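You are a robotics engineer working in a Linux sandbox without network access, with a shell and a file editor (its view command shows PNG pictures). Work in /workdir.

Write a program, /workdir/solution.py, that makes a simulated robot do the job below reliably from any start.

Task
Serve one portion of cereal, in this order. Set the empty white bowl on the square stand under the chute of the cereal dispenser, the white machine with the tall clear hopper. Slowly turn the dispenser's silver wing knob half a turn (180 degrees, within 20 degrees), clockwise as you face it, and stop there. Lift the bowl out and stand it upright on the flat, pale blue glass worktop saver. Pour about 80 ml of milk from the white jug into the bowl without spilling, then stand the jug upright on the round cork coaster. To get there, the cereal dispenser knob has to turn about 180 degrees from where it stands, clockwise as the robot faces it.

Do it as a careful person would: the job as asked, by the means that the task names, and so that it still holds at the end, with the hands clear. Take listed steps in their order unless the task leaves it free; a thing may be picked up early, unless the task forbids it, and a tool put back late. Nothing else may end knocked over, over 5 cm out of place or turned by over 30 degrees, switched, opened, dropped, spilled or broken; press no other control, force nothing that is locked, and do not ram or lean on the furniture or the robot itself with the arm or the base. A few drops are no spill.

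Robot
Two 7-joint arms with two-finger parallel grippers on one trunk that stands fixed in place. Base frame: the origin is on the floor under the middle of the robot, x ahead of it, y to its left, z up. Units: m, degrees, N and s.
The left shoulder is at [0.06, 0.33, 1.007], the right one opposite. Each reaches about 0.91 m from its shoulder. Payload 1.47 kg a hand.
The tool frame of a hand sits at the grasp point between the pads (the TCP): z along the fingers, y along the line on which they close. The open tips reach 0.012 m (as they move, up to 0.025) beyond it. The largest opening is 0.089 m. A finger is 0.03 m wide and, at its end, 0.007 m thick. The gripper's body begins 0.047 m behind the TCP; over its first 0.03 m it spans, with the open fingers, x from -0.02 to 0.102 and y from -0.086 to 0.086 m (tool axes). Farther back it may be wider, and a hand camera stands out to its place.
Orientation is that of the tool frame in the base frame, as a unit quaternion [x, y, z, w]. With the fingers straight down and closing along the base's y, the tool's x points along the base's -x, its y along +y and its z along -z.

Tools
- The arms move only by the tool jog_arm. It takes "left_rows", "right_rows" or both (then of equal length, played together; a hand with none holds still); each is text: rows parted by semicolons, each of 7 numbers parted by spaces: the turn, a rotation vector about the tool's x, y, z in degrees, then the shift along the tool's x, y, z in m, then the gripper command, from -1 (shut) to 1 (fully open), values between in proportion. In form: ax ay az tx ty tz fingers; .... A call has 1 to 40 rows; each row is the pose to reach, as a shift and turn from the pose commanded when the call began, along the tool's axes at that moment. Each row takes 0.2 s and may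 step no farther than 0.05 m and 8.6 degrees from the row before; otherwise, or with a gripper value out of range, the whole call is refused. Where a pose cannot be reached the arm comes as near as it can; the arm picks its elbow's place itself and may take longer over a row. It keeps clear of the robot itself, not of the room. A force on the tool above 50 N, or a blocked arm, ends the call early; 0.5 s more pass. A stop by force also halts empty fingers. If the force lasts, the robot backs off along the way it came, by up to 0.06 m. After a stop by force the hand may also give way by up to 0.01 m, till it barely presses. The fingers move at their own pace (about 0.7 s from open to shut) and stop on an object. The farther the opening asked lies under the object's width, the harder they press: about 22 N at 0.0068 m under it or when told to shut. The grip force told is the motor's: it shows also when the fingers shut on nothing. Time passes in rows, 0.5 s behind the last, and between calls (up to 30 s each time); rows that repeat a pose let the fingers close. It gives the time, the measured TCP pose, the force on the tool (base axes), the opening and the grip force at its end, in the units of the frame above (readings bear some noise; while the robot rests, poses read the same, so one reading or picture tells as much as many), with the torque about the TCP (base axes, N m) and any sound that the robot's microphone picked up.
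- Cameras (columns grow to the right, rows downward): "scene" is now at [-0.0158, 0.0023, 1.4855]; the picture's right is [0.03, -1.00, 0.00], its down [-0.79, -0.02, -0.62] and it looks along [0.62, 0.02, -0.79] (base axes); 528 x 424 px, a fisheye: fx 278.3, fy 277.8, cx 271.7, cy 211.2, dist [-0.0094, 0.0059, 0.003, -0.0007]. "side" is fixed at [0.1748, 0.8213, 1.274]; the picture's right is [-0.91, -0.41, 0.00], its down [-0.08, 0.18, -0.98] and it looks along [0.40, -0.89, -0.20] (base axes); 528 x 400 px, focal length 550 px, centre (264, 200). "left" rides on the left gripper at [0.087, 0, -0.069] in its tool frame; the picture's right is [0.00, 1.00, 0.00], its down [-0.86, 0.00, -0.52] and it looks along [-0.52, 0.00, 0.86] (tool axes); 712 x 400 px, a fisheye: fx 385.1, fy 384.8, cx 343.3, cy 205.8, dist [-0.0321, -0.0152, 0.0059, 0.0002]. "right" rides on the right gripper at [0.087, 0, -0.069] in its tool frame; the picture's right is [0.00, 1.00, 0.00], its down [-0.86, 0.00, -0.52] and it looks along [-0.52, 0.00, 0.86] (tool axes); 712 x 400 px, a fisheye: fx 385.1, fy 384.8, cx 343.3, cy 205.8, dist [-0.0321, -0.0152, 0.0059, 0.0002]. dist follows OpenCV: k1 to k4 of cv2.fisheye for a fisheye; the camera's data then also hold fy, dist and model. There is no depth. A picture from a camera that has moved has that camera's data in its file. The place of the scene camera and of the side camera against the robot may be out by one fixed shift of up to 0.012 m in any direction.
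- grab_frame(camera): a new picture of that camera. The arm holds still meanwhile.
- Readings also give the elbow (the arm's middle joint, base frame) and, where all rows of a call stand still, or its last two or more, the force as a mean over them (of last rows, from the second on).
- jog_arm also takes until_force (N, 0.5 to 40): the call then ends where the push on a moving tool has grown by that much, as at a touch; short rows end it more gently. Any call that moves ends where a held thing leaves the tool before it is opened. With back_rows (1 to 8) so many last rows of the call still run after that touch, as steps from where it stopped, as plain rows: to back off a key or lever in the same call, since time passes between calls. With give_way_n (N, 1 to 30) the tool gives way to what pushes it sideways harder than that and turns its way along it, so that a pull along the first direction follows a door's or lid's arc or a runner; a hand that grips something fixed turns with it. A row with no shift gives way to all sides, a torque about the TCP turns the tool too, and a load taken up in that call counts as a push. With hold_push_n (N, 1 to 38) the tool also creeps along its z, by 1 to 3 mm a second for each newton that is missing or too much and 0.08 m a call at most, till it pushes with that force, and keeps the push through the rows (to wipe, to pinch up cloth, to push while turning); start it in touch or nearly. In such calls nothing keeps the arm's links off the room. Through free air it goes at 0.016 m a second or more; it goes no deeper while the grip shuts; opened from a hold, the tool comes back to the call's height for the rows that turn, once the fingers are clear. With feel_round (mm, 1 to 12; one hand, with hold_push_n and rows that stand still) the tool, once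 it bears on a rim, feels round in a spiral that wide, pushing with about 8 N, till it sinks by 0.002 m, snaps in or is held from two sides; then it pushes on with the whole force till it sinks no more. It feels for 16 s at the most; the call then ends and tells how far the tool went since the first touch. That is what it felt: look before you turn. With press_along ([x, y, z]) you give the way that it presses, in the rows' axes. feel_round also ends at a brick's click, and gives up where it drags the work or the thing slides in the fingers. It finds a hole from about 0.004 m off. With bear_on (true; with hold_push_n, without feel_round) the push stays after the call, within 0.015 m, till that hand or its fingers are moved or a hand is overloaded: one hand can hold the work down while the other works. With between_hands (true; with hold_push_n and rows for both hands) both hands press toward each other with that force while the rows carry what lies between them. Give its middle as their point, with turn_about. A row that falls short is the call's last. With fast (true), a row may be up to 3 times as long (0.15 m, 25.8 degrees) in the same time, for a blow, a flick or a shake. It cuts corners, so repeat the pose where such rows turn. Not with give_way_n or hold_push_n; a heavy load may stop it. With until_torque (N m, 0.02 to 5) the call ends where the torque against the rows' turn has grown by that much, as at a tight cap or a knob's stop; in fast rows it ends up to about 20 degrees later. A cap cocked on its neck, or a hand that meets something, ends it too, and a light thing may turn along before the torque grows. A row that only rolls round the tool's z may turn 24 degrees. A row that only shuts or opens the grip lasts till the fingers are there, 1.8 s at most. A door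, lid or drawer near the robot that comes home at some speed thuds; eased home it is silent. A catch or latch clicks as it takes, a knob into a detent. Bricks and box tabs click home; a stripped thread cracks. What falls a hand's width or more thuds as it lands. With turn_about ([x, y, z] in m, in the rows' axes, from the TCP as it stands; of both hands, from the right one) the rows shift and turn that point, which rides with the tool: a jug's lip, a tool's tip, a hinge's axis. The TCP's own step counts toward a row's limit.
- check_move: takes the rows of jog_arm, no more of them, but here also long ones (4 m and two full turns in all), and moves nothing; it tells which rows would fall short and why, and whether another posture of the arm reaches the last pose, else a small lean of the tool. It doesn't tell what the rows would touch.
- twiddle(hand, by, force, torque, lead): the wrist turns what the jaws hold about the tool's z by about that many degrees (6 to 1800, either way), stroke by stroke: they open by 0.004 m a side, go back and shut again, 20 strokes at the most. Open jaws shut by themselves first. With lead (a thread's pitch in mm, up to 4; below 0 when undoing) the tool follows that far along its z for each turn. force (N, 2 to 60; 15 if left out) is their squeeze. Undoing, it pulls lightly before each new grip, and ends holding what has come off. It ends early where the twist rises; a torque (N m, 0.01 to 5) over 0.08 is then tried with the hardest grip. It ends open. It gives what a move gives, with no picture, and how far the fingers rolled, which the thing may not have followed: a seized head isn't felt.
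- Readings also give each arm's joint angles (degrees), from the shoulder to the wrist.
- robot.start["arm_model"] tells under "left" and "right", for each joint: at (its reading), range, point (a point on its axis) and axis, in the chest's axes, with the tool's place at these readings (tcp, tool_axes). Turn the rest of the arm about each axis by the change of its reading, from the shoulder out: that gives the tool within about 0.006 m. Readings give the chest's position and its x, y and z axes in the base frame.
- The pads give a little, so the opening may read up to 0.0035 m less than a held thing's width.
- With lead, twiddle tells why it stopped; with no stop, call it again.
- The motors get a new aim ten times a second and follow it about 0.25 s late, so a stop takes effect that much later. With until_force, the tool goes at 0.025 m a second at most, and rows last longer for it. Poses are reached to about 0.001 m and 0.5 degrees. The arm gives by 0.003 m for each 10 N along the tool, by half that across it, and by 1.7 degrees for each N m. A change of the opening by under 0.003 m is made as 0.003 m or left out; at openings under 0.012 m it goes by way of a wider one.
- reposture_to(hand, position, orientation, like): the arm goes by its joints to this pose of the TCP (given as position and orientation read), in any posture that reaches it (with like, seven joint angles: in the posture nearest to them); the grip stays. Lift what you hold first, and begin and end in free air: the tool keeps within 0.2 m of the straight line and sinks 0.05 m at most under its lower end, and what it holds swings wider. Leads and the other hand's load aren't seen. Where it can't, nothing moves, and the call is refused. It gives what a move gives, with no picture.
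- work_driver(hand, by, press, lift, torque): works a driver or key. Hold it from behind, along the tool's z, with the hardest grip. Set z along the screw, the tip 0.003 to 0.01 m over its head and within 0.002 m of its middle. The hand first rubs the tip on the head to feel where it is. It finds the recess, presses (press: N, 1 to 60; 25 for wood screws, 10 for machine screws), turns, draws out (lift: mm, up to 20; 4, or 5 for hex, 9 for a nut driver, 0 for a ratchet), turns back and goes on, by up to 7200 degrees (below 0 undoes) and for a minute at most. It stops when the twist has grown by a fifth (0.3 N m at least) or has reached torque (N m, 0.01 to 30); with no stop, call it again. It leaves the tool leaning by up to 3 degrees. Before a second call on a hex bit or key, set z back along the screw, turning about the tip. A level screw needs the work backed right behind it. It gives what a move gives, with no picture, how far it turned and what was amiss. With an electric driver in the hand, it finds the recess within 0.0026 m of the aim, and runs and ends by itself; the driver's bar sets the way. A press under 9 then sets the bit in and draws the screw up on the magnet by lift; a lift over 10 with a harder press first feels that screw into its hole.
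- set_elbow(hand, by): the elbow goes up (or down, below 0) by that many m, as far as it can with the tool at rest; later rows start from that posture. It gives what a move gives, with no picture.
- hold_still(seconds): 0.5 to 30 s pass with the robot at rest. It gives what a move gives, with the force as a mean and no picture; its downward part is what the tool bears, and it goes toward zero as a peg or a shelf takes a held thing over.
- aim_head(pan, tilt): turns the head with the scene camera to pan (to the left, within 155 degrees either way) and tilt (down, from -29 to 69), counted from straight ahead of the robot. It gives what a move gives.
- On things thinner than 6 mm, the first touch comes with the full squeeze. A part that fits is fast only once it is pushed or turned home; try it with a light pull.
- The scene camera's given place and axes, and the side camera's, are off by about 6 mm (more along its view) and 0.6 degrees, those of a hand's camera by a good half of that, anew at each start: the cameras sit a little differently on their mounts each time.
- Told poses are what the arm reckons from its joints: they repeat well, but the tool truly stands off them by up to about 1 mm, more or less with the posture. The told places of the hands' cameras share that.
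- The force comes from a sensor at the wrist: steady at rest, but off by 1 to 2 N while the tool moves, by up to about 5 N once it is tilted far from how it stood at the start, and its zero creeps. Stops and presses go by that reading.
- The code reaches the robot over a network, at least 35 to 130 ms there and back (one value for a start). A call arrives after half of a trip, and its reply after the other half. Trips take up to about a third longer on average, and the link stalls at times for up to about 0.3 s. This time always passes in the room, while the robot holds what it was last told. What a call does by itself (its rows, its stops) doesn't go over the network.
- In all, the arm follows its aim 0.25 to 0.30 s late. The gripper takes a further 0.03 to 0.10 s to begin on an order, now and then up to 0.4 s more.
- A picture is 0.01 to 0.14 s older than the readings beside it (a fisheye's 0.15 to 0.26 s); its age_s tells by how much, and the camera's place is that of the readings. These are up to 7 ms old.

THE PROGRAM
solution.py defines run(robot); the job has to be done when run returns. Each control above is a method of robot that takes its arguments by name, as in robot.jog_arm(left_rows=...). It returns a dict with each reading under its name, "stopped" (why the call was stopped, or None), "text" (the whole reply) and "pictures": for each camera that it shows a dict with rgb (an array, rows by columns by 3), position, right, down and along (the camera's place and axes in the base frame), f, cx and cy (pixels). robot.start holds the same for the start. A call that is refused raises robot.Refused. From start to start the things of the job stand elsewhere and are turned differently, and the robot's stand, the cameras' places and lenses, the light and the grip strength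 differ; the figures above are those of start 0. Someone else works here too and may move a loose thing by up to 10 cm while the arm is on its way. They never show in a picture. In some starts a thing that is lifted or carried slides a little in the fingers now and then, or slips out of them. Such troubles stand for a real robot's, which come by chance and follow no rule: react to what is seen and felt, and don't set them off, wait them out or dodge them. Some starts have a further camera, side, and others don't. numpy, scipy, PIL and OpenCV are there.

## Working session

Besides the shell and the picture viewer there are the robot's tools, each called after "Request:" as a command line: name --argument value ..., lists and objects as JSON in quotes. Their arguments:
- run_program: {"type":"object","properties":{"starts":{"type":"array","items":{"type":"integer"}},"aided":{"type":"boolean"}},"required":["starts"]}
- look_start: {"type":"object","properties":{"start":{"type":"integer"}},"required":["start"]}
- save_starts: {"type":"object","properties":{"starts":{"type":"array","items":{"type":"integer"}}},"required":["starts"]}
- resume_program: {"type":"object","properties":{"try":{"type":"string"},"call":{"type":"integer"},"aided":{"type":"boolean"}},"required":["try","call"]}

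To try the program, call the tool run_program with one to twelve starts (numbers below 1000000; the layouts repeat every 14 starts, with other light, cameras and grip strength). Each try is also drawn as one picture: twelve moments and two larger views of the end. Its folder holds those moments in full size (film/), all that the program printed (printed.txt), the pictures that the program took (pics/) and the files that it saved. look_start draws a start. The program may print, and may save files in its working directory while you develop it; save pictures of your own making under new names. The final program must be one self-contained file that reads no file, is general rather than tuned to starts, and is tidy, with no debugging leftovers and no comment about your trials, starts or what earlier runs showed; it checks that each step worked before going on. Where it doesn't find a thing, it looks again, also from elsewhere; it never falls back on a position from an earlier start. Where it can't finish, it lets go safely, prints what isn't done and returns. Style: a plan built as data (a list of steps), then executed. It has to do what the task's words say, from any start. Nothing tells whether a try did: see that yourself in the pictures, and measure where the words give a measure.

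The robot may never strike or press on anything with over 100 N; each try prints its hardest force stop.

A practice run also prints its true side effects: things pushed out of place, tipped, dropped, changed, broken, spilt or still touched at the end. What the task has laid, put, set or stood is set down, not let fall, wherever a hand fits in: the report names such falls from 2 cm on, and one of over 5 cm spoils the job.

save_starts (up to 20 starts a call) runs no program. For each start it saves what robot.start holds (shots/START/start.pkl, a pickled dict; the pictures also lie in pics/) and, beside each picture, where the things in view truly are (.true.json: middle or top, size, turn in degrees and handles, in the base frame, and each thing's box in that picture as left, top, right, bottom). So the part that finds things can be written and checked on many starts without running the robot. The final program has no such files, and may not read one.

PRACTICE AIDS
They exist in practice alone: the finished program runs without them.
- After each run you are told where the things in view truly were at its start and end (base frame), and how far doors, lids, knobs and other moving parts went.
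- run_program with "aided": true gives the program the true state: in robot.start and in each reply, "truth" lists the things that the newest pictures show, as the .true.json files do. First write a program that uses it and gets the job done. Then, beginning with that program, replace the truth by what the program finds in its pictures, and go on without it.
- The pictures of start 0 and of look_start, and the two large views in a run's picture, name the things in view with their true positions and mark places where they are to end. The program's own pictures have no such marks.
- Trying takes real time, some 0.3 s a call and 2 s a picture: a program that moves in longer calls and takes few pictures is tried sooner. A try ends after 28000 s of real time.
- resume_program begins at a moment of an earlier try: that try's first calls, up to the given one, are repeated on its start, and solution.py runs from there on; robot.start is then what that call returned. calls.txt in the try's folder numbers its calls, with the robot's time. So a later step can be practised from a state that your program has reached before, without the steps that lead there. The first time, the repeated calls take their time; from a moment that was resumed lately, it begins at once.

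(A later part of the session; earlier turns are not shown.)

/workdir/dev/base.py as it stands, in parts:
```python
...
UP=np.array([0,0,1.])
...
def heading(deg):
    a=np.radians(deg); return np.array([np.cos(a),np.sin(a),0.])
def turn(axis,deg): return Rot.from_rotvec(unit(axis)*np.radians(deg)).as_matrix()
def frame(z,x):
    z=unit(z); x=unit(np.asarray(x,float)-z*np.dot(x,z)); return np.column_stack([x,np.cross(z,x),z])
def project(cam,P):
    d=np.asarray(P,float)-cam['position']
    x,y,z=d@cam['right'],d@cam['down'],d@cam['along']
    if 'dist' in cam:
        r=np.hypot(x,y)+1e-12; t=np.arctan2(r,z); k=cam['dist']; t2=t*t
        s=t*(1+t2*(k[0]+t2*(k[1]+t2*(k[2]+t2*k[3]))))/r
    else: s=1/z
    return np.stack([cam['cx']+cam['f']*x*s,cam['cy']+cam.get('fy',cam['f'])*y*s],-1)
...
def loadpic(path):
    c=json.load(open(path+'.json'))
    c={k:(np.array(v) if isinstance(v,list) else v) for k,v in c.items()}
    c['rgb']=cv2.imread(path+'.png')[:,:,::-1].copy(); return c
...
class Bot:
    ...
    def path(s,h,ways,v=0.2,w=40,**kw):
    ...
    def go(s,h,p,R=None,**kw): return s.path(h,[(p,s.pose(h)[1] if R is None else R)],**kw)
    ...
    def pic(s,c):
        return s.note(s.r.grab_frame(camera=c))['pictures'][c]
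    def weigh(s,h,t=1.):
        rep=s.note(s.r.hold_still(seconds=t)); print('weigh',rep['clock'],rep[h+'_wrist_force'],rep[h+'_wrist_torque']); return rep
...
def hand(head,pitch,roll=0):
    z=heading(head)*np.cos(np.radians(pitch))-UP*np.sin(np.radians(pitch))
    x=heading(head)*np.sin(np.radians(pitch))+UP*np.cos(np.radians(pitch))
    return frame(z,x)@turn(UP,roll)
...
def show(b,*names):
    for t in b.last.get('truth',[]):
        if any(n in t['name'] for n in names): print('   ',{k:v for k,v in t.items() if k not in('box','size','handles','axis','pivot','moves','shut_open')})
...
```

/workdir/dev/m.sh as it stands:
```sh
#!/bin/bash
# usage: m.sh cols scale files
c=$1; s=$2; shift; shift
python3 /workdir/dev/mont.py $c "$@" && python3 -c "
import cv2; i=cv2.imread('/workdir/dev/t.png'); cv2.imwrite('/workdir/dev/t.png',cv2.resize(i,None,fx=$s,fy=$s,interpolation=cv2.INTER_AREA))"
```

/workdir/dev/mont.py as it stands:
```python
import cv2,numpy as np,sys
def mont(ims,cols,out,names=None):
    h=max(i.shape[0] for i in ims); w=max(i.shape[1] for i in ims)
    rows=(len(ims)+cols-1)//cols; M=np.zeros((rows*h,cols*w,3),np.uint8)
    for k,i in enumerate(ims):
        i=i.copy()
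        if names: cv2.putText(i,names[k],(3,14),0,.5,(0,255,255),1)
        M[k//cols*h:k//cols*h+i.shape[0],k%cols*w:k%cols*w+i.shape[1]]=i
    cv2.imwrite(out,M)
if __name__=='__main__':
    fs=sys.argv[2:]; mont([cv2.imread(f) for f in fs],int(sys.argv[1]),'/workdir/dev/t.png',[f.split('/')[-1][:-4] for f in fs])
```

View /workdir/dev/t.png

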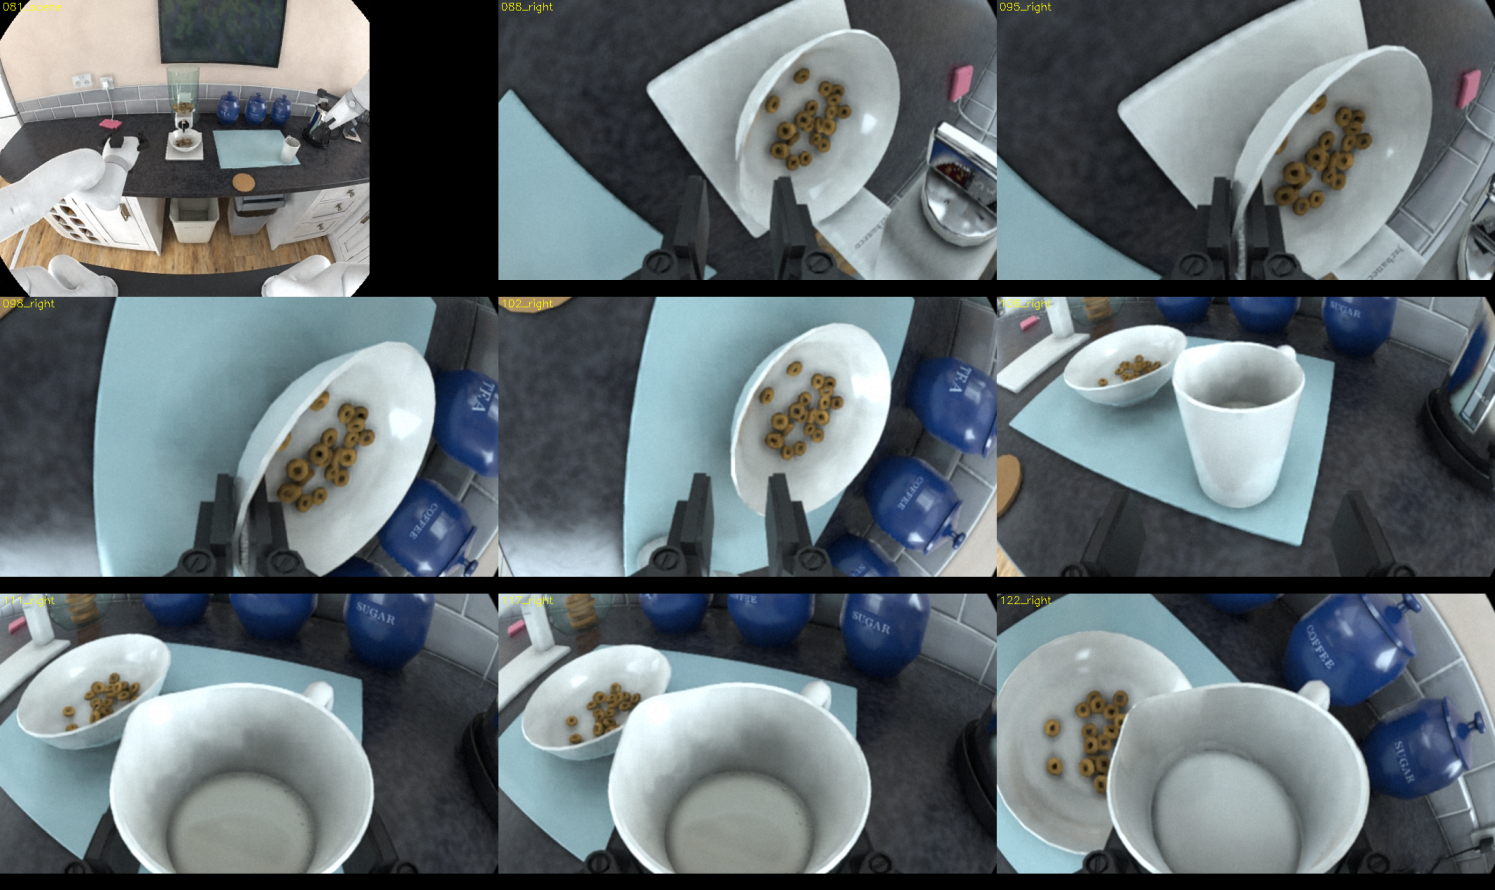

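```bash
cd /workdir; cat > dev/e5.py <<'E'
def run(robot):
    b=Bot(robot)
    J=np.array([.64,-.474,.91+.055])-heading(-13)*.0215; R=hand(22,15); J-=heading(22)*.004
    A=J+heading(22)*.004; lip=A+heading(77)*.045+UP*.045; off=R.T@(J-lip)
    def pose(L,tilt,head=90):
        Q=turn(heading(head+90),tilt)@turn(UP,head-77)@R; return np.array(L)+Q@off,Q
    for t in (42,48,52,56,60,64,68,72):
        b.path('right',[pose([.69,-.325,np.interp(t,[35,50,70],[1.03,1.022,1.005])],t)],v=.06,w=6)
        b.pic('right')
        print('TILT',t,[b.weigh('right',2)['right_mean force'][2] for _ in range(2)]); show(b,'jug','bowl')
    b.path('right',[pose([.69,-.325,1.022],50),pose([.69,-.325,1.03],35)],v=.06,w=15)
    print(b.weigh('right',3)['right_mean force']); b.pic('right')
    b.path('right',[pose([.69,-.34,1.05],20),pose([.69,-.38,1.07],0)],v=.06,w=15); b.pic('right')
    b.go('right',J+UP*.06,R,v=.06); b.go('right',J+UP*.015,v=.04); print(b.weigh('right',3)['right_mean force']); b.pic('right')
E
cat dev/base.py dev/e5.py > solution.py
```

```text
(no output)
```

Request:
resume_program --try "005_start0" --call 100 --aided true

```text
start 0: the program ran to its end; ended at 238 s after 41 calls; force stops 0; side effects: milk jug is still touched; picture: runs/006_start0/film.png
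truly, at the start (base frame, m): cereal bowl middle [0.741, 0.258, 0.933], turned -176.0 degrees; cereal dispenser stand top [0.705, 0.02, 0.916], turned -90.0 degrees; cereal dispenser knob middle [0.662, 0.02, 1.064], turned to 0.0 degrees (shut 0.0, open 360.0); glass worktop saver middle [0.71, -0.33, 0.907], turned -88.0 degrees; milk jug middle [0.523, 0.021, 0.955], turned -39.0 degrees; cork coaster middle [0.485, -0.222, 0.908], turned -111.0 degrees
truly, at the end (base frame, m): cereal bowl middle [0.688, -0.301, 0.938], turned 116.0 degrees; cereal dispenser stand top [0.705, 0.023, 0.916], turned -91.0 degrees; cereal dispenser knob middle [0.662, 0.024, 1.064], turned to 180.4 degrees (shut 0.0, open 360.0); glass worktop saver middle [0.71, -0.33, 0.907], turned -88.0 degrees; milk jug middle [0.642, -0.474, 0.975], turned -15.0 degrees; cork coaster middle [0.485, -0.222, 0.908], turned -111.0 degrees; kettle switch middle [0.671, -0.73, 0.943], turned to 0.0 degrees (shut 0.0, open 14.0); kettle base middle [0.781, -0.746, 0.916], turned -128.0 degrees; kettle middle [0.762, -0.771, 1.019], turned -128.0 degrees; sugar canister middle [0.95, -0.55, 0.977], turned -115.0 degrees; coffee canister middle [0.95, -0.385, 0.977], turned -115.0 degrees; sugar canister lid middle [0.95, -0.55, 1.067], turned -90.0 degrees; kettle lid middle [0.779, -0.749, 1.12], turned to -0.0 degrees (shut 0.0, open 82.0); coffee canister lid middle [0.95, -0.385, 1.067], turned -90.0 degrees; tea canister middle [0.95, -0.22, 0.977], turned -115.0 degrees; tea canister lid middle [0.95, -0.22, 1.067], turned -90.0 degrees
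truly, parts that move: cereal dispenser knob turns from 0 (shut) to 360 (open) degrees: 0 at the start, 0 to 180.4 on the way, 180.4 at the end; kettle switch turns from 0 (shut) to 14 (open) degrees: 0 at the start, 0 to 0 on the way, 0 at the end; swing bin flap turns from -65 (shut) to 65 (open) degrees: 0 at the start, 0 to 0 on the way, 0 at the end; kettle lid turns from 0 (shut) to 82 (open) degrees: -0 at the start, -0 to -0 on the way, -0 at the end
    {'name': 'cereal bowl', 'centre': [0.688, -0.301, 0.938], 'yaw': 116.0, 'tilt': 0, 'foot_top_z': [0.91, 0.967]}
    {'name': 'milk jug', 'centre': [0.711, -0.393, 1.028], 'yaw': 0.0, 'tilt': 60, 'foot_top_z': [0.97, 1.086]}
right t 198.9 at [ 0.6864 -0.3863  1.0326] err 0.0004 0.0 q [11.9, 6.3, -11.9, 120.7, 56.2, 1.6, -124.1] F [0.8, 0.8, -2.6] [-0.05, 0.11, -0.07] w 0.072
weigh 201.7 [0.4, 0.2, -2.7] [0.0, 0.07, -0.02]
weigh 204.3 [0.4, 0.2, -2.8] [-0.01, 0.05, -0.03]
TILT 64 [-2.82, -2.75]
    {'name': 'cereal bowl', 'centre': [0.688, -0.301, 0.938], 'yaw': 116.0, 'tilt': 0, 'foot_top_z': [0.91, 0.967]}
    {'name': 'milk jug', 'centre': [0.711, -0.392, 1.028], 'yaw': 0.0, 'tilt': 64, 'foot_top_z': [0.972, 1.084]}
right t 206.0 at [ 0.6869 -0.3843  1.0339] err 0.0003 0.2 q [16.3, 6.3, -16.2, 122.7, 44.1, -1.6, -114.8] F [0.7, 0.1, -2.3] [0.0, 0.12, -0.02] w 0.0716
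weigh 208.8 [0.7, 0.3, -2.7] [-0.01, 0.07, -0.03]
weigh 211.4 [0.5, 0.3, -2.8] [-0.01, 0.05, -0.03]
TILT 68 [-2.66, -2.64]
    {'name': 'cereal bowl', 'centre': [0.688, -0.301, 0.938], 'yaw': 116.0, 'tilt': 0, 'foot_top_z': [0.91, 0.967]}
    {'name': 'milk jug', 'centre': [0.713, -0.389, 1.03], 'yaw': -1.0, 'tilt': 67, 'foot_top_z': [0.973, 1.087]}
right t 212.9 at [ 0.6865 -0.3832  1.0357] err 0.0009 0.5 q [25.4, 6.3, -26.4, 124.7, 29.7, -3.2, -103.0] F [0.6, 0.1, -2.9] [-0.01, 0.04, -0.02] w 0.0716
weigh 215.7 [0.6, 0.4, -2.4] [-0.02, 0.08, -0.05]
weigh 218.3 [0.5, 0.3, -2.5] [-0.01, 0.07, -0.03]
TILT 72 [-2.55, -2.49]
    {'name': 'cereal bowl', 'centre': [0.688, -0.301, 0.938], 'yaw': 116.0, 'tilt': 0, 'foot_top_z': [0.91, 0.967]}
    {'name': 'milk jug', 'centre': [0.713, -0.388, 1.032], 'yaw': -1.0, 'tilt': 70, 'foot_top_z': [0.977, 1.087]}
right t 221.8 at [ 0.6873 -0.3903  1.0199] err 0.0010 0.2 q [0.7, 7.6, -9.8, 116.3, 86.4, 25.8, -135.7] F [0.7, 0.3, -2.4] [-0.04, 0.09, 0.0] w 0.0716
weigh 225.4 [0.6, 0.3, -2.4] [-0.03, 0.09, 0.0]
[0.5, 0.27, -2.33]
right t 229.6 at [ 0.6862 -0.4266  1.025 ] err 0.0009 0.3 q [-11.1, 14.5, -13.8, 113.3, 98.7, 59.0, -125.0] F [0.6, 0.3, -2.1] [-0.06, 0.08, 0.02] w 0.0716
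right t 231.8 at [ 0.6151 -0.4706  1.0245] err 0.0006 0.2 q [-12.1, 0.6, -15.7, 129.7, 105.5, 49.9, -130.4] F [0.7, 0.3, -2.7] [-0.03, 0.03, -0.02] w 0.0716
right t 233.7 at [ 0.6159 -0.4707  0.9804] err 0.0007 0.2 q [-12.7, 5.9, -16.0, 130.7, 110.2, 53.3, -137.1] F [0.7, 0.1, -2.0] [-0.04, 0.11, 0.04] w 0.0716
weigh 237.3 [0.6, 0.3, -2.1] [-0.05, 0.09, 0.02]
[0.59, 0.36, -2.06]
```

```bash
cd /workdir/runs/006_start0; grep -E "TILT|jug|^\[" printed.txt | cut -c1-210 | sed 's/  */ /g'; tail -2 calls.txt; cd pics;  ls *.png | tr '\n' ' ';  /workdir/dev/m.sh 3 0.7 $(ls *right.png | tail -12 )
```

```text
TILT 42 [-3.38, -3.42]
 {'name': 'milk jug', 'centre': [0.711, -0.394, 1.018], 'yaw': 0.0, 'tilt': 42, 'foot_top_z': [0.955, 1.08]}
TILT 48 [-3.28, -3.28]
 {'name': 'milk jug', 'centre': [0.711, -0.393, 1.023], 'yaw': 0.0, 'tilt': 48, 'foot_top_z': [0.961, 1.085]}
TILT 52 [-3.4, -3.39]
 {'name': 'milk jug', 'centre': [0.712, -0.394, 1.025], 'yaw': 0.0, 'tilt': 52, 'foot_top_z': [0.964, 1.086]}
TILT 56 [-3.26, -3.2]
 {'name': 'milk jug', 'centre': [0.711, -0.393, 1.025], 'yaw': 0.0, 'tilt': 56, 'foot_top_z': [0.966, 1.085]}
TILT 60 [-2.93, -2.88]
 {'name': 'milk jug', 'centre': [0.711, -0.393, 1.028], 'yaw': 0.0, 'tilt': 60, 'foot_top_z': [0.97, 1.086]}
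TILT 64 [-2.82, -2.75]
 {'name': 'milk jug', 'centre': [0.711, -0.392, 1.028], 'yaw': 0.0, 'tilt': 64, 'foot_top_z': [0.972, 1.084]}
TILT 68 [-2.66, -2.64]
 {'name': 'milk jug', 'centre': [0.713, -0.389, 1.03], 'yaw': -1.0, 'tilt': 67, 'foot_top_z': [0.973, 1.087]}
TILT 72 [-2.55, -2.49]
 {'name': 'milk jug', 'centre': [0.713, -0.388, 1.032], 'yaw': -1.0, 'tilt': 70, 'foot_top_z': [0.977, 1.087]}
[0.5, 0.27, -2.33]
[0.59, 0.36, -2.06]
140 237.3 s hold_still
141 237.5 s grab_frame
126_side.png 128_right.png 133_right.png 137_right.png 142_right.png 147_right.png 151_right.png 156_right.png 161_right.png 167_right.png 169_right.png 174_right.png 
```

View /workdir/dev/t.png

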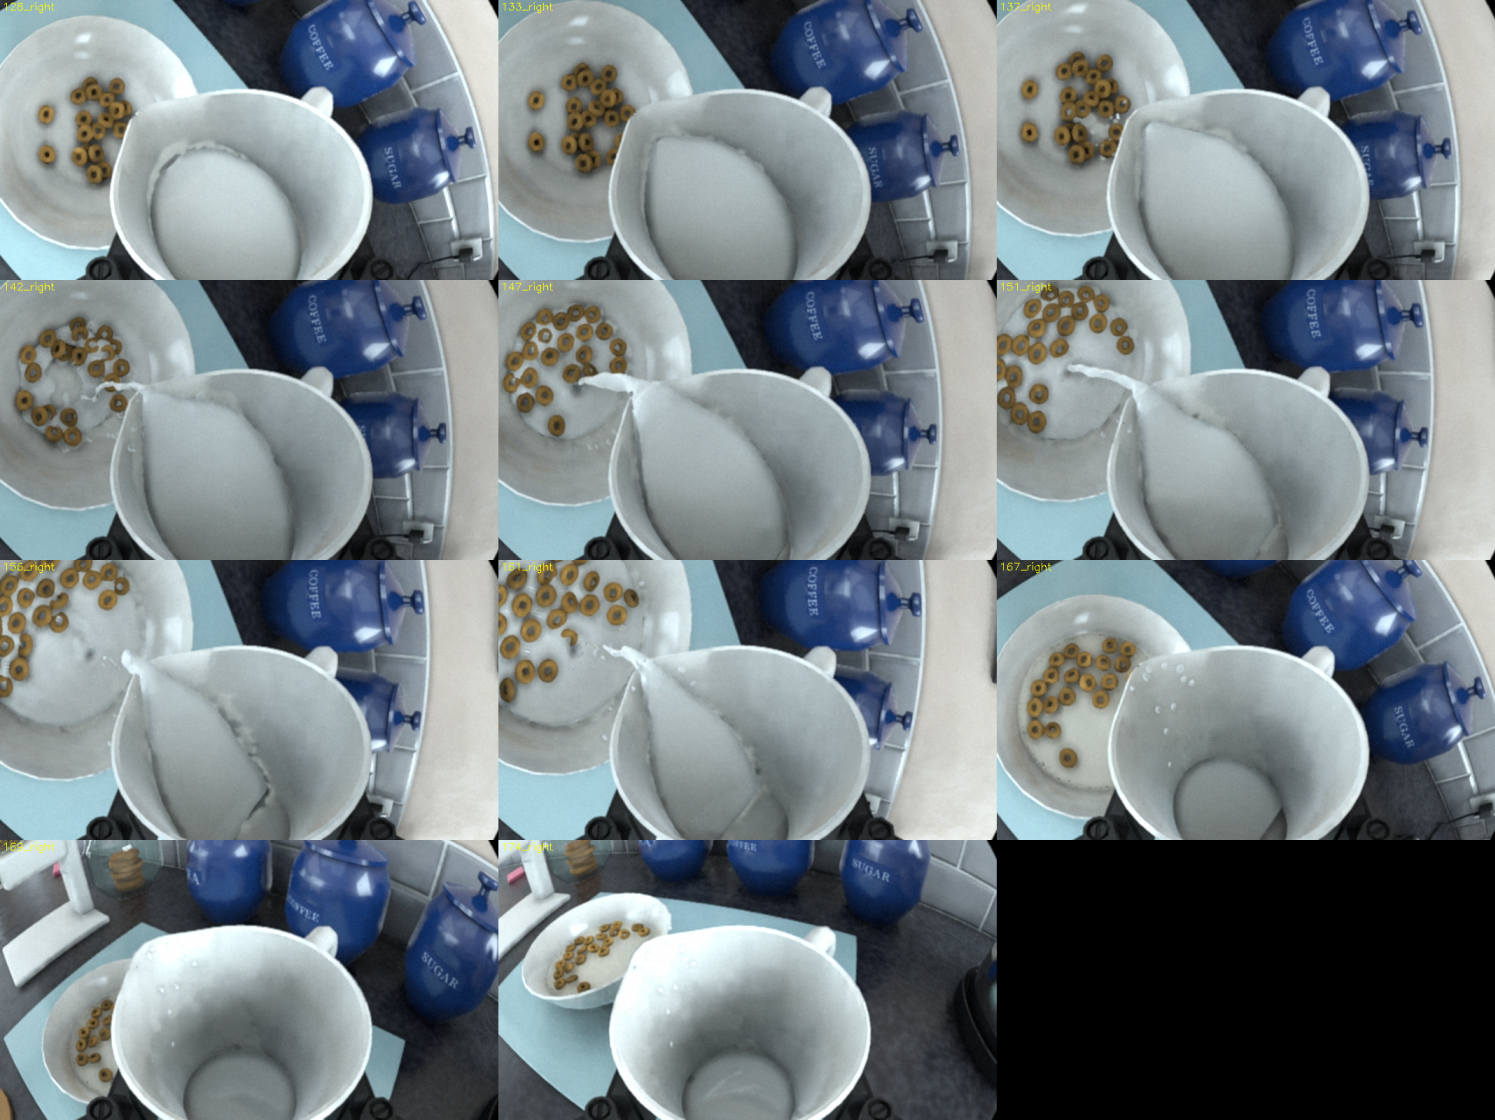

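```bash
cd /workdir; cat > dev/t4.py <<'E'
exec(open('dev/base.py').read())
from mont import mont
ims=[];names=[]
for s in range(20):
    T={t['name']:t for t in json.load(open(f'shots/{s}/pics/000_right.true.json'))['things']}
    if 'milk jug' not in T: continue
    j=T['milk jug']; A=np.array(j['centre'])-heading(j['yaw'])*.0215; A[2]=1.005
    cam=loadpic(f'shots/{s}/pics/000_right')
    xs=np.linspace(-.06,.06,150); X,Y=np.meshgrid(xs,xs); P=A+np.stack([-Y,-X,0*X],-1)
    uv=project(cam,P).astype(np.float32)
    ims.append(cv2.remap(cam['rgb'][:,:,::-1].copy(),uv[...,0],uv[...,1],cv2.INTER_CUBIC)); names.append(str(s))
mont(ims,10,'dev/t1.png',names)
a=cv2.imread('runs/005_start0/pics/117_right.png'); b=cv2.imread('runs/006_start0/pics/174_right.png')
t=cv2.imread('dev/t1.png'); ab=np.hstack([a,b]); ab=cv2.resize(ab,(t.shape[1],int(400*t.shape[1]/ab.shape[1])))
cv2.imwrite('dev/t.png',np.vstack([t,ab]))
E
python3 dev/t4.py
```

```text
(no output)
```

View /workdir/dev/t.png

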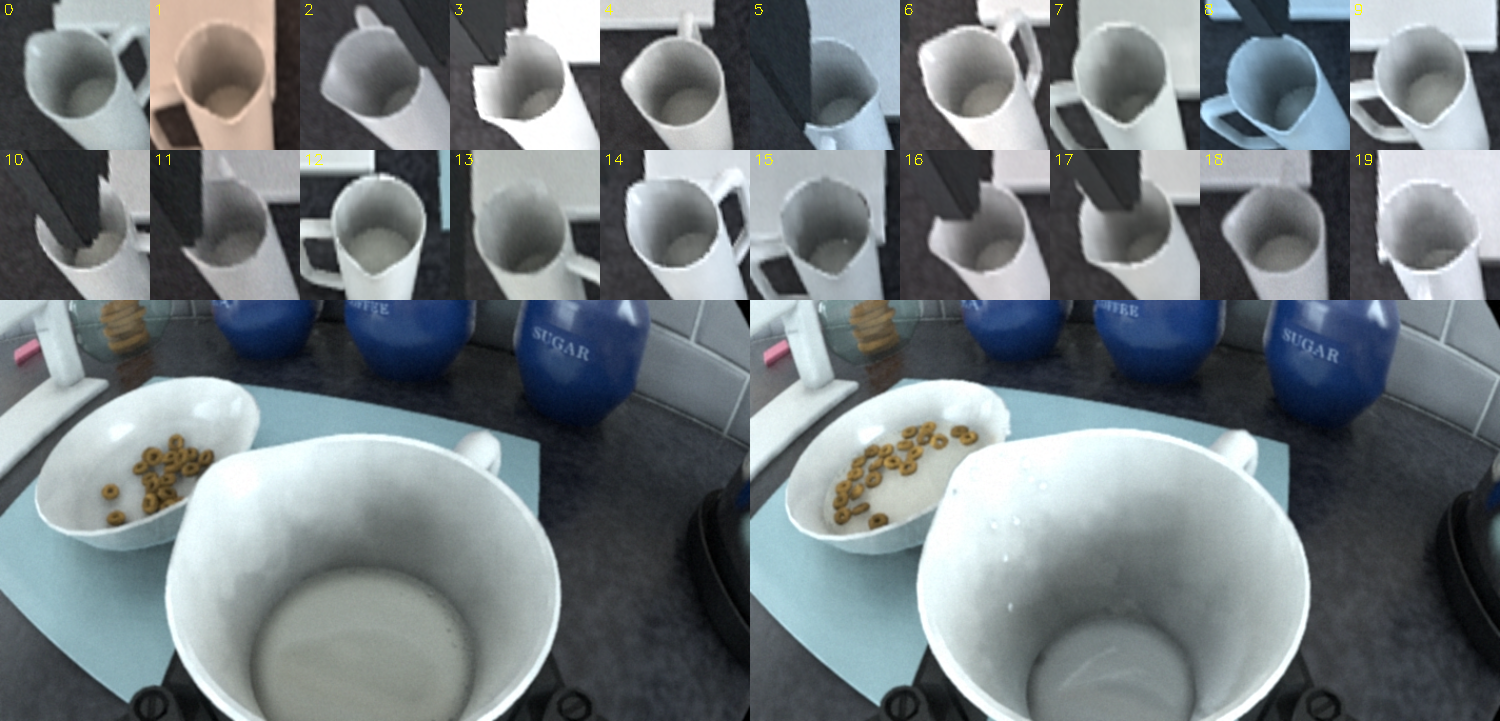

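```bash
mkdir -p /workdir/src; cd /workdir; cat > src/a_geometry.py <<'E'
"""Serve a portion of cereal: bowl under the dispenser, half a turn of its knob,
bowl onto the worktop saver, 80 ml of milk from the jug, jug onto the coaster.

Poses are 4 x 4 matrices in the base frame; lengths are in m and angles in degrees.
"""
import itertools
from collections import namedtuple

import cv2
import numpy as np
from scipy.ndimage import gaussian_filter1d, map_coordinates
from scipy.spatial.transform import Rotation

X, Y, Z = np.eye(3)


class Trouble(Exception):
    """A step did not work out."""


# ---------------------------------------------------------------- geometry

def unit(v):
    return v / (np.linalg.norm(v, axis=-1, keepdims=True) + 1e-12)


def shift(offset):
    pose = np.eye(4)
    pose[:3, 3] = offset
    return pose


def spin(axis, degrees):
    pose = np.eye(4)
    pose[:3, :3] = Rotation.from_rotvec(axis * degrees, degrees=True).as_matrix()
    return pose


def upright(position, yaw=0.0):
    return shift(position) @ spin(Z, yaw)


def place_of(pose):
    return pose[:3, 3].copy()


def yaw_of(pose):
    return float(np.degrees(np.arctan2(pose[1, 0] - pose[0, 1], pose[0, 0] + pose[1, 1])))


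def tilt_of(pose):
    return float(np.degrees(np.arccos(np.clip(pose[2, 2], -1, 1))))


def bearing(vector):
    return float(np.degrees(np.arctan2(vector[1], vector[0])))


def wrapped(degrees):
    return (degrees + 180) % 360 - 180


def inverse(pose):
    return np.linalg.inv(pose)


def moved(pose, points):
    return points @ pose[:3, :3].T + pose[:3, 3]


def apart(a, b):
    """Level distance between two poses."""
    return float(np.linalg.norm(a[:2, 3] - b[:2, 3]))


def turn_between(a, b):
    """Rotation vector in degrees, about a's axes, that takes a to b."""
    return Rotation.from_matrix(a[:3, :3].T @ b[:3, :3]).as_rotvec(degrees=True)


def nudged(pose, change):
    """The pose shifted by change[:3] and turned about its origin by change[3:]."""
    out = pose.copy()
    out[:3, :3] = Rotation.from_rotvec(change[3:], degrees=True).as_matrix() @ pose[:3, :3]
    out[:3, 3] += change[:3]
    return out


def between(waypoints, step, angle):
    """Poses along the waypoints (without the first), at most step and angle apart."""
    poses = []
    for a, b in zip(waypoints, waypoints[1:]):
        way, turn = place_of(b) - place_of(a), turn_between(a, b)
        count = int(max(1, np.ceil(np.linalg.norm(way) / step), np.ceil(np.linalg.norm(turn) / angle)))
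        poses += [shift(way * i / count) @ a @ spin(turn, i / count) for i in range(1, count + 1)]
    return poses


def pointing(heading, pitch):
    """Tool pose with the fingers along a heading, pitched down, and the camera on top."""
    return spin(Z, heading) @ spin(Y, 90 + pitch) @ spin(Z, 180)


# ---------------------------------------------------------------- shapes
# A shape is a list of convex parts, each given by points. A thing's origin is the
# middle of its foot.

def block(xs, ys, zs):
    return np.array(list(itertools.product(xs, ys, zs)), float)


def lathe(profile, at=(0.0, 0.0), count=64):
    """Points of a round part with this (radius, height) profile."""
    a = np.linspace(0, 2 * np.pi, count, endpoint=False)
    return np.vstack([np.column_stack([at[0] + r * np.cos(a), at[1] + r * np.sin(a), np.full(count, z)])
                      for r, z in profile])


BALL = unit(np.vstack([lathe([(np.cos(a), np.sin(a)) for a in np.radians([-60, -30, 0, 30, 60])], count=12),
                       Z, -Z]))


def rod(a, b, radius):
    return np.vstack([BALL * radius + a, BALL * radius + b])


WORKTOP = 0.905

BOWL_RADIUS, BOWL_HEIGHT, BOWL_FOOT = 0.075, 0.057, 0.035
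BOWL_LEAN = 27                      # of its wall at the rim
BOWL = [lathe([(BOWL_FOOT, 0.0), (0.055, 0.024), (0.0615, 0.032), (0.066, 0.040),
               (BOWL_RADIUS, 0.0555), (0.074, BOWL_HEIGHT)])]

# The jug's handle lies along its x and its spout along its y.
JUG_RADIUS, JUG_HEIGHT, JUG_FOOT = 0.038, 0.100, 0.032
LIP = np.array([0.0, 0.045, JUG_HEIGHT])
HANDLE_PATH = [(0.036, 0, 0.086), (0.069, 0, 0.086), (0.075, 0, 0.079),
               (0.075, 0, 0.032), (0.069, 0, 0.025), (0.034, 0, 0.024)]
JUG = [lathe([(JUG_FOOT - 0.002, 0.0), (JUG_FOOT, 0.003), (JUG_RADIUS, 0.099), (0.037, JUG_HEIGHT)]),
       np.vstack([lathe([(0.007, 0.099), (0.006, JUG_HEIGHT)], at=(0, 0.038), count=24),
                  block((-0.021, 0.021), (0.031,), (JUG_HEIGHT,)), [[0, 0.036, 0.07]]]),
       *(rod(a, b, 0.006) for a, b in zip(HANDLE_PATH, HANDLE_PATH[1:]))]

# The dispenser's origin lies under its chute; its knob faces along -x.
STAND_TOP = 0.011
KNOB = np.array([-0.059, 0.0, 0.159])          # middle of the wing's front edge
STAND = block((-0.085, 0.115), (-0.085, 0.085), (0.004, STAND_TOP - 0.001))
COLUMN = block((0.085, 0.115), (-0.029, 0.029), (STAND_TOP, 0.24))
HOUSING = block((-0.033, 0.085), (-0.034, 0.034), (0.13, 0.19))
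WING = block((KNOB[0], -0.033), (-0.0055, 0.0055), (KNOB[2] - 0.025, KNOB[2] + 0.025))
HOPPER = lathe([(0.025, 0.19), (0.063, 0.245), (0.063, 0.39)], at=(0.01, 0), count=24)

SAVER_TOP, COASTER_TOP, COASTER_RADIUS = 0.005, 0.006, 0.047
SAVER = [block((-0.14, 0.14), (-0.2, 0.2), (0.002, SAVER_TOP))]
COASTER = [lathe([(COASTER_RADIUS, 0.0), (COASTER_RADIUS, COASTER_TOP)])]

SHAPES = {"bowl": BOWL, "jug": JUG, "saver": SAVER, "coaster": COASTER,
          "dispenser": [STAND, COLUMN, HOUSING, WING, HOPPER]}

OPEN = 0.089


def finger_parts(opening):
    """Pad, bracket and links of both fingers at this opening, in the tool frame."""
    half = opening / 2
    tip = np.interp(opening, (0, 0.035, 0.07, OPEN), (0.0245, 0.024, 0.0185, 0.012))
    knuckle = np.interp(opening, (0, OPEN), (0.05, 0.086)), np.interp(opening, (0, OPEN), (-0.038, -0.073))
    parts = [block((-0.015, 0.015), (half, half + 0.007), (tip - 0.04, tip)),
             block((-0.009, 0.009), (half + 0.007, half + 0.015), (tip - 0.05, tip - 0.011)),
             np.vstack([block((-0.016, 0.016), (half + 0.002, half + 0.02), (tip - 0.04, tip - 0.056)),
                        block((-0.01, 0.01), (0.02, knuckle[0]), (knuckle[1],))])]
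    return parts + [part * (1, -1, 1) for part in parts]


PALM = np.vstack([block((-0.021, 0.021), (-0.05, 0.05), (-0.047,)),
                  block((-0.028, 0.028), (-0.053, 0.053), (-0.075,)),
                  block((-0.038, 0.038), (-0.045, 0.045), (-0.15,))])
PALM_BOX = block((-0.059, -0.03), (-0.018, 0.018), (-0.122, -0.084))
HAND_CAMERA = np.vstack([block((0.075, 0.111), (-0.013, 0.013), (-0.1, -0.07)), [[0.037, 0, -0.125]]])
E
cat > src/b_vision.py <<'E'


# ---------------------------------------------------------------- seeing

Sighting = namedtuple("Sighting", "pose support seen")   # shares of the outline: on an edge, in view


class View:
    """A picture, its camera, and a mask of the pixels that nothing known covers."""

    def __init__(self, picture, mount_error=np.eye(4)):
        told = shift(picture["position"])
        axes = np.column_stack([picture["right"], picture["down"], picture["along"]])
        told[:3, :3] = Rotation.from_matrix(axes).as_matrix()
        self.camera = told @ mount_error
        self.focal = np.array([picture["f"], picture.get("fy", picture["f"])])
        self.centre = np.array([picture["cx"], picture["cy"]])
        self.dist = picture.get("dist")
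        rgb = np.asarray(picture["rgb"], np.float32)
        self.light = rgb.mean(axis=2)
        self.warmth = cv2.GaussianBlur((rgb[..., 0] - rgb[..., 2]) / (rgb[..., 0] + rgb[..., 2] + 30), (0, 0), 0.8)
        self.free = np.zeros(self.light.shape, np.uint8)
        self.free[3:-3, 3:-3] = 1

    def pixels(self, points):
        local = (points - self.camera[:3, 3]) @ self.camera[:3, :3]
        radius = np.hypot(local[..., 0], local[..., 1]) + 1e-12
        angle = np.arctan2(radius, local[..., 2])
        if self.dist is None:
            spread = np.tan(np.minimum(angle, 1.5))
        else:
            spread = angle * np.polyval([*self.dist[::-1], 1.0], np.minimum(angle, 1.4) ** 2)
        return self.centre + self.focal * local[..., :2] * (spread / radius)[..., None]

    def is_free(self, uv):
        return lookup(self.free, uv) > 0

    def hull(self, points):
        """The closed outline of a convex part as points in space, and its flat picture."""
        rays = points - self.camera[:3, 3]
        ahead = unit(unit(rays).mean(axis=0))
        across = unit(np.cross(ahead, (0.3, 0.5, 0.81)))
        axes = np.column_stack([across, np.cross(ahead, across)])
        flat = rays @ axes / np.maximum(rays @ ahead, 1e-4)[:, None]
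        order = cv2.convexHull((flat * 1000).astype(np.float32), returnPoints=False)[:, 0]
        order = np.append(order, order[0])
        return points[order], flat[order]

    def rim(self, points, spacing):
        """Points along a convex part's outline, about spacing pixels apart, with their tangents."""
        corners, flat = self.hull(points)
        along = np.append(0, np.cumsum(np.linalg.norm(np.diff(flat, axis=0), axis=1) + 1e-9))
        count = int(np.clip(along[-1] * self.focal[0] / spacing, 8, 400))
        at = (np.arange(count) + 0.5) * along[-1] / count
        leg = np.searchsorted(along, at) - 1
        legs = corners[leg + 1] - corners[leg]
        return corners[leg] + legs * ((at - along[leg]) / np.diff(along)[leg])[:, None], unit(legs)

    def cover(self, parts, pose=np.eye(4), grow=0):
        """Mask of the pixels that these parts fill."""
        mask = np.zeros_like(self.free)
        for part in parts:
            points = moved(pose, part)
            if (unit(points - self.camera[:3, 3]) @ self.camera[:3, 2]).min() > -0.3:
                uv = self.pixels(self.rim(points, 6)[0])
                cv2.fillPoly(mask, [np.round(uv).astype(np.int32)], 1)
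        return cv2.dilate(mask, np.ones((2 * grow + 1,) * 2, np.uint8))

    def hide(self, parts, pose=np.eye(4), grow=4):
        self.free &= 1 - self.cover(parts, pose, grow)

    def outline(self, parts, pose, spacing=4, blockers=()):
        """Points of a shape's outer outline and their outward normals in the picture."""
        rims = [self.rim(moved(pose, part), spacing) for part in parts]
        polygons = [self.pixels(points).astype(np.float32) for points, _ in rims]
        polygons += [self.pixels(self.rim(moved(pose, part), spacing)[0]).astype(np.float32) for part in blockers]
        kept_points, kept_normals = [], []
        for i, (points, tangents) in enumerate(rims):
            uv = polygons[i].astype(float)
            normals = unit(self.pixels(points + 1e-4 * tangents) - self.pixels(points))[:, ::-1] * (1, -1)
            normals *= np.sign(np.sum(normals * (uv - uv.mean(axis=0))))
            keep = np.ones(len(uv), bool)
            for j, polygon in enumerate(polygons):
                if j != i:
                    probes = uv + 1.5 * normals
                    near = np.all((probes > polygon.min(axis=0)) & (probes < polygon.max(axis=0)), axis=1)
                    for k in np.flatnonzero(near & keep):
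                        keep[k] = cv2.pointPolygonTest(polygon, tuple(probes[k]), False) < 0
            kept_points.append(points[keep])
            kept_normals.append(normals[keep])
        return np.vstack(kept_points), np.vstack(kept_normals)


def lookup(image, uv):
    u = np.clip(np.rint(uv[..., 0]), 0, image.shape[1] - 1).astype(int)
    v = np.clip(np.rint(uv[..., 1]), 0, image.shape[0] - 1).astype(int)
    return image[v, u]


def smooth_lookup(image, uv):
    return map_coordinates(image, [uv[..., 1], uv[..., 0]], order=1, mode="nearest")


# How a thing stands out from what lies round it: (lighter, darker, warmer, cooler).
WHITE, CORK, GLASS, BLACK = (1, 0.35, 2.5, 0), (0.4, 0.2, 2.5, 0), (1, 0, 0, 1.5), (0, 1, 0, 0)
Look = namedtuple("Look", "parts blockers tone")
LOOKS = {"bowl": Look(BOWL, [], WHITE), "jug": Look(JUG, [], WHITE),
         "saver": Look(SAVER, [], GLASS), "coaster": Look(COASTER, [], CORK),
         "dispenser": Look([STAND], [COLUMN, HOUSING, WING, HOPPER], WHITE)}


def contrast(tone, lighter, warmer):
    return (np.maximum(tone[0] * lighter, -tone[1] * lighter)
            + np.maximum(tone[2] * warmer, -tone[3] * warmer))


def find_edges(view, uv, normals, reach, tone):
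    """For each outline point, the offset along its normal to the best edge and that edge's strength."""
    steps = np.arange(-reach - 2, reach + 2.01, 0.5)
    lines = uv[:, None] + steps[:, None] * normals[:, None]
    light = smooth_lookup(view.light, lines)
    fall = -gaussian_filter1d(light, 1.6, order=1) * 6 / (light.max(axis=1, keepdims=True) + 10)
    cooling = -gaussian_filter1d(smooth_lookup(view.warmth, lines), 1.6, order=1) * 6
    response = contrast(tone, fall, cooling)
    peaks = np.zeros_like(response)
    inner = response[:, 1:-1]
    peaks[:, 1:-1] = inner * ((inner >= response[:, :-2]) & (inner >= response[:, 2:]))
    peaks *= (np.abs(steps) <= reach) * view.is_free(lines)
    best = np.clip(np.argmax(peaks * np.exp(-0.5 * (steps / reach) ** 2), axis=1), 1, len(steps) - 2)
    rows = np.arange(len(uv))
    a, b, c = (response[rows, best + k] for k in (-1, 0, 1))
    offsets = steps[best] + 0.25 * np.clip((c - a) / np.maximum(2 * b - a - c, 1e-6), -1, 1)
    return offsets, peaks[rows, best]


def fit(view, look, guess, slack, reaches=(8, 6, 4, 3, 2, 2)):
    """Settle a shape's outline onto the picture's edges.

    slack says how far the pose is likely to be off, in its three shifts and three turns.
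    """
    slack = np.asarray(slack, float)
    axes = np.diag(slack)[slack > 0]
    change = np.zeros(len(axes))
    for reach in (*reaches, None):
        pose = nudged(guess, change @ axes)
        points, normals = view.outline(look.parts, pose, blockers=look.blockers)
        uv = view.pixels(points)
        shown = view.is_free(uv)
        if shown.sum() < 10:
            return Sighting(pose, 0.0, 0.0)
        points, normals, uv = points[shown], normals[shown], uv[shown]
        offsets, strength = find_edges(view, uv, normals, reach or 2, look.tone)
        weight = np.clip(strength / 0.25, 0, 1)
        if reach is None:
            return Sighting(pose, float(np.mean(weight * (np.abs(offsets) < 1.5))), float(shown.mean()))
        own = moved(inverse(pose), points)
        slopes = np.column_stack([
            np.sum((view.pixels(moved(nudged(pose, 0.01 * axis), own)) - uv) * normals, axis=1) / 0.01
            for axis in axes])
        step = np.zeros(len(axes))
        for _ in range(5):
            trust = 0.5 * weight / (1 + ((offsets - slopes @ step) / (0.3 * reach)) ** 2)
            step = np.linalg.solve(slopes.T @ (trust[:, None] * slopes) + np.eye(len(axes)),
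                                   slopes.T @ (trust * offsets) - change)
        change += step


class Scorer:
    """Rates how well an outline, shifted about on the worktop, lies on blurred edges."""

    def __init__(self, view, look, blur):
        self.view, self.look = view, look
        light = np.log(cv2.GaussianBlur(view.light, (0, 0), blur) + 15)
        warmth = cv2.GaussianBlur(view.warmth, (0, 0), blur)
        self.slopes = np.dstack([*np.gradient(light)[::-1], *np.gradient(warmth)[::-1]]) * -2.5 * (blur + 0.5)

    def rate(self, pose, offsets, spacing):
        points, normals = self.view.outline(self.look.parts, pose, spacing, self.look.blockers)
        if len(points) < 6:
            return np.zeros(len(offsets))
        uv = self.view.pixels(points + offsets[:, None])
        slopes, shown = lookup(self.slopes, uv), self.view.is_free(uv)
        tangents = normals[:, ::-1] * (1, -1)
        across = contrast(self.look.tone, (slopes[..., :2] * normals).sum(-1), (slopes[..., 2:] * normals).sum(-1))
        askew = np.abs((slopes[..., :2] * tangents).sum(-1))
        merit = np.maximum(across - askew, 0)
        return (merit / (merit + 0.3) * shown).sum(axis=1) / (shown.sum(axis=1) + 0.15 * len(points) + 3)


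def search(view, look, guesses, span, keep=3):
    """The likeliest poses within span of any of the guesses."""
    distance = np.linalg.norm(np.mean([place_of(g) for g in guesses], axis=0) - view.camera[:3, 3])
    blur = float(np.clip(0.0025 * view.focal[0] / distance, 1.2, 4))
    step = 1.4 * blur * distance / view.focal[0]
    grid = np.arange(-np.ceil(span / step), np.ceil(span / step) + 1) * step
    offsets = block(grid, grid, (0,))
    scorer = Scorer(view, look, blur)
    rated = []
    for guess in guesses:
        scores = scorer.rate(guess, offsets, 2.5 * blur)
        for _ in range(keep):
            best = np.argmax(scores)
            rated.append((scores[best], shift(offsets[best]) @ guess))
            scores[np.linalg.norm(offsets - offsets[best], axis=1) < 0.02] = 0
    chosen = []
    for _, pose in sorted(rated, key=lambda entry: -entry[0]):
        if all(apart(pose, other) > 0.02 for other in chosen):
            chosen.append(pose)
    return chosen[:keep]
E
cat > dev/lib.py <<'E'
import glob,json,pickle,sys,time,os
for f in sorted(glob.glob('/workdir/src/*.py')): exec(compile(open(f).read(),f,'exec'))
np.set_printoptions(precision=4,suppress=True,linewidth=170)
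from mont import mont
def loadpic(path):
    c=json.load(open(path+'.json'))
    c={k:(np.array(v) if isinstance(v,list) else v) for k,v in c.items()}
    c['rgb']=cv2.imread(path+'.png')[:,:,::-1].copy(); return c
def true_poses(things):
    T={}
    for t in things:
        n=t['name']
        if n=='cereal bowl': T['bowl']=upright([*t['centre'][:2],t['centre'][2]-.0285])
        if n=='milk jug': T['jug']=upright([*t['centre'][:2],t['centre'][2]-.05],t['yaw'])@shift([-.0215,0,0])
        if n=='cork coaster': T['coaster']=upright([*t['centre'][:2],.905])
        if n=='glass worktop saver': T['saver']=upright([*t['centre'][:2],.905],t['yaw']+90)
        if n=='cereal dispenser stand': T['dispenser']=upright([*t['top'][:2],.905],t['yaw']+90)
    return T
def start_truth(s):
    L=[]
    for f in glob.glob(f'/workdir/shots/{s%14}/pics/*.true.json')+glob.glob(f'/workdir/shots/{s%14+14}/pics/*.true.json'): L+=json.load(open(f))['things']
    return true_poses(L)
def tool_from_cam(pic):
    C=View(pic).camera
    M=shift([.087,0,-.069]); M[:3,:3]=np.array([[0,1,0],[-.856,0,-.517],[-.517,0,.856]]).T
    return C@inverse(M)
def draw(pic,view,items,s=2,crop=None):
    im=cv2.resize(pic['rgb'][:,:,::-1],None,fx=s,fy=s,interpolation=cv2.INTER_CUBIC)
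    allp=[]
    for look,pose in items:
        p,n=view.outline(look.parts,pose,blockers=look.blockers); uv=view.pixels(p); fr=view.is_free(uv); allp.append(uv)
        for a,f in zip((uv+.5)*s-.5,fr): cv2.circle(im,tuple(np.round(a*8).astype(int).tolist()),8,(0,0,255) if f else (255,128,0),-1,cv2.LINE_AA,3)
    if crop:
        a=np.vstack(allp); lo=np.maximum(a.min(0)-crop,0)*s; hi=(a.max(0)+crop)*s
        im=im[int(lo[1]):int(hi[1]),int(lo[0]):int(hi[0])]
    return im
E
cat > dev/t5.py <<'E'
from lib import *
T=start_truth(0); ims=[]
for f in ['002_start0/pics/010_right','002_start0/pics/012_right','003_start0/pics/017_left','003_start0/pics/028_right','004_start0/pics/006_right']:
    pic=loadpic('runs/'+f); v=View(pic); v.hide(finger_parts(OPEN),tool_from_cam(pic))
    t=time.time(); s=fit(v,LOOKS['jug'],T['jug'],[.01,.01,.004,0,0,5]); print(f,place_of(s.pose)-place_of(T['jug']),yaw_of(s.pose),s[1:],time.time()-t)
    ims.append(draw(pic,v,[(LOOKS['jug'],s.pose)],2,8))
pic=loadpic('runs/002_start0/pics/024_left'); v=View(pic); P=finger_parts(OPEN)
ims.append(draw(pic,v,[(Look(P[:3],[],BLACK),tool_from_cam(pic))],2.5,10)[:450])
mont(ims,3,'dev/t.png')
E
python3 dev/t5.py
```

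```text
002_start0/pics/010_right [-0.001   0.0011  0.0026] -37.952188373649946 (0.7617714405059814, 1.0) 0.027451276779174805
002_start0/pics/012_right [-0.0003  0.0002  0.0015] -38.96572532622827 (0.8240903615951538, 1.0) 0.025952577590942383
003_start0/pics/017_left [ 0.0019 -0.0014  0.0014] -41.3824447730109 (0.7485103607177734, 1.0) 0.024221181869506836
003_start0/pics/028_right [-0.0028 -0.0003  0.0004] -36.587852608943216 (0.673829197883606, 1.0) 0.026227235794067383
004_start0/pics/006_right [-0.0009  0.0005  0.0022] -39.52481980873299 (0.8213109970092773, 1.0) 0.027397871017456055
```

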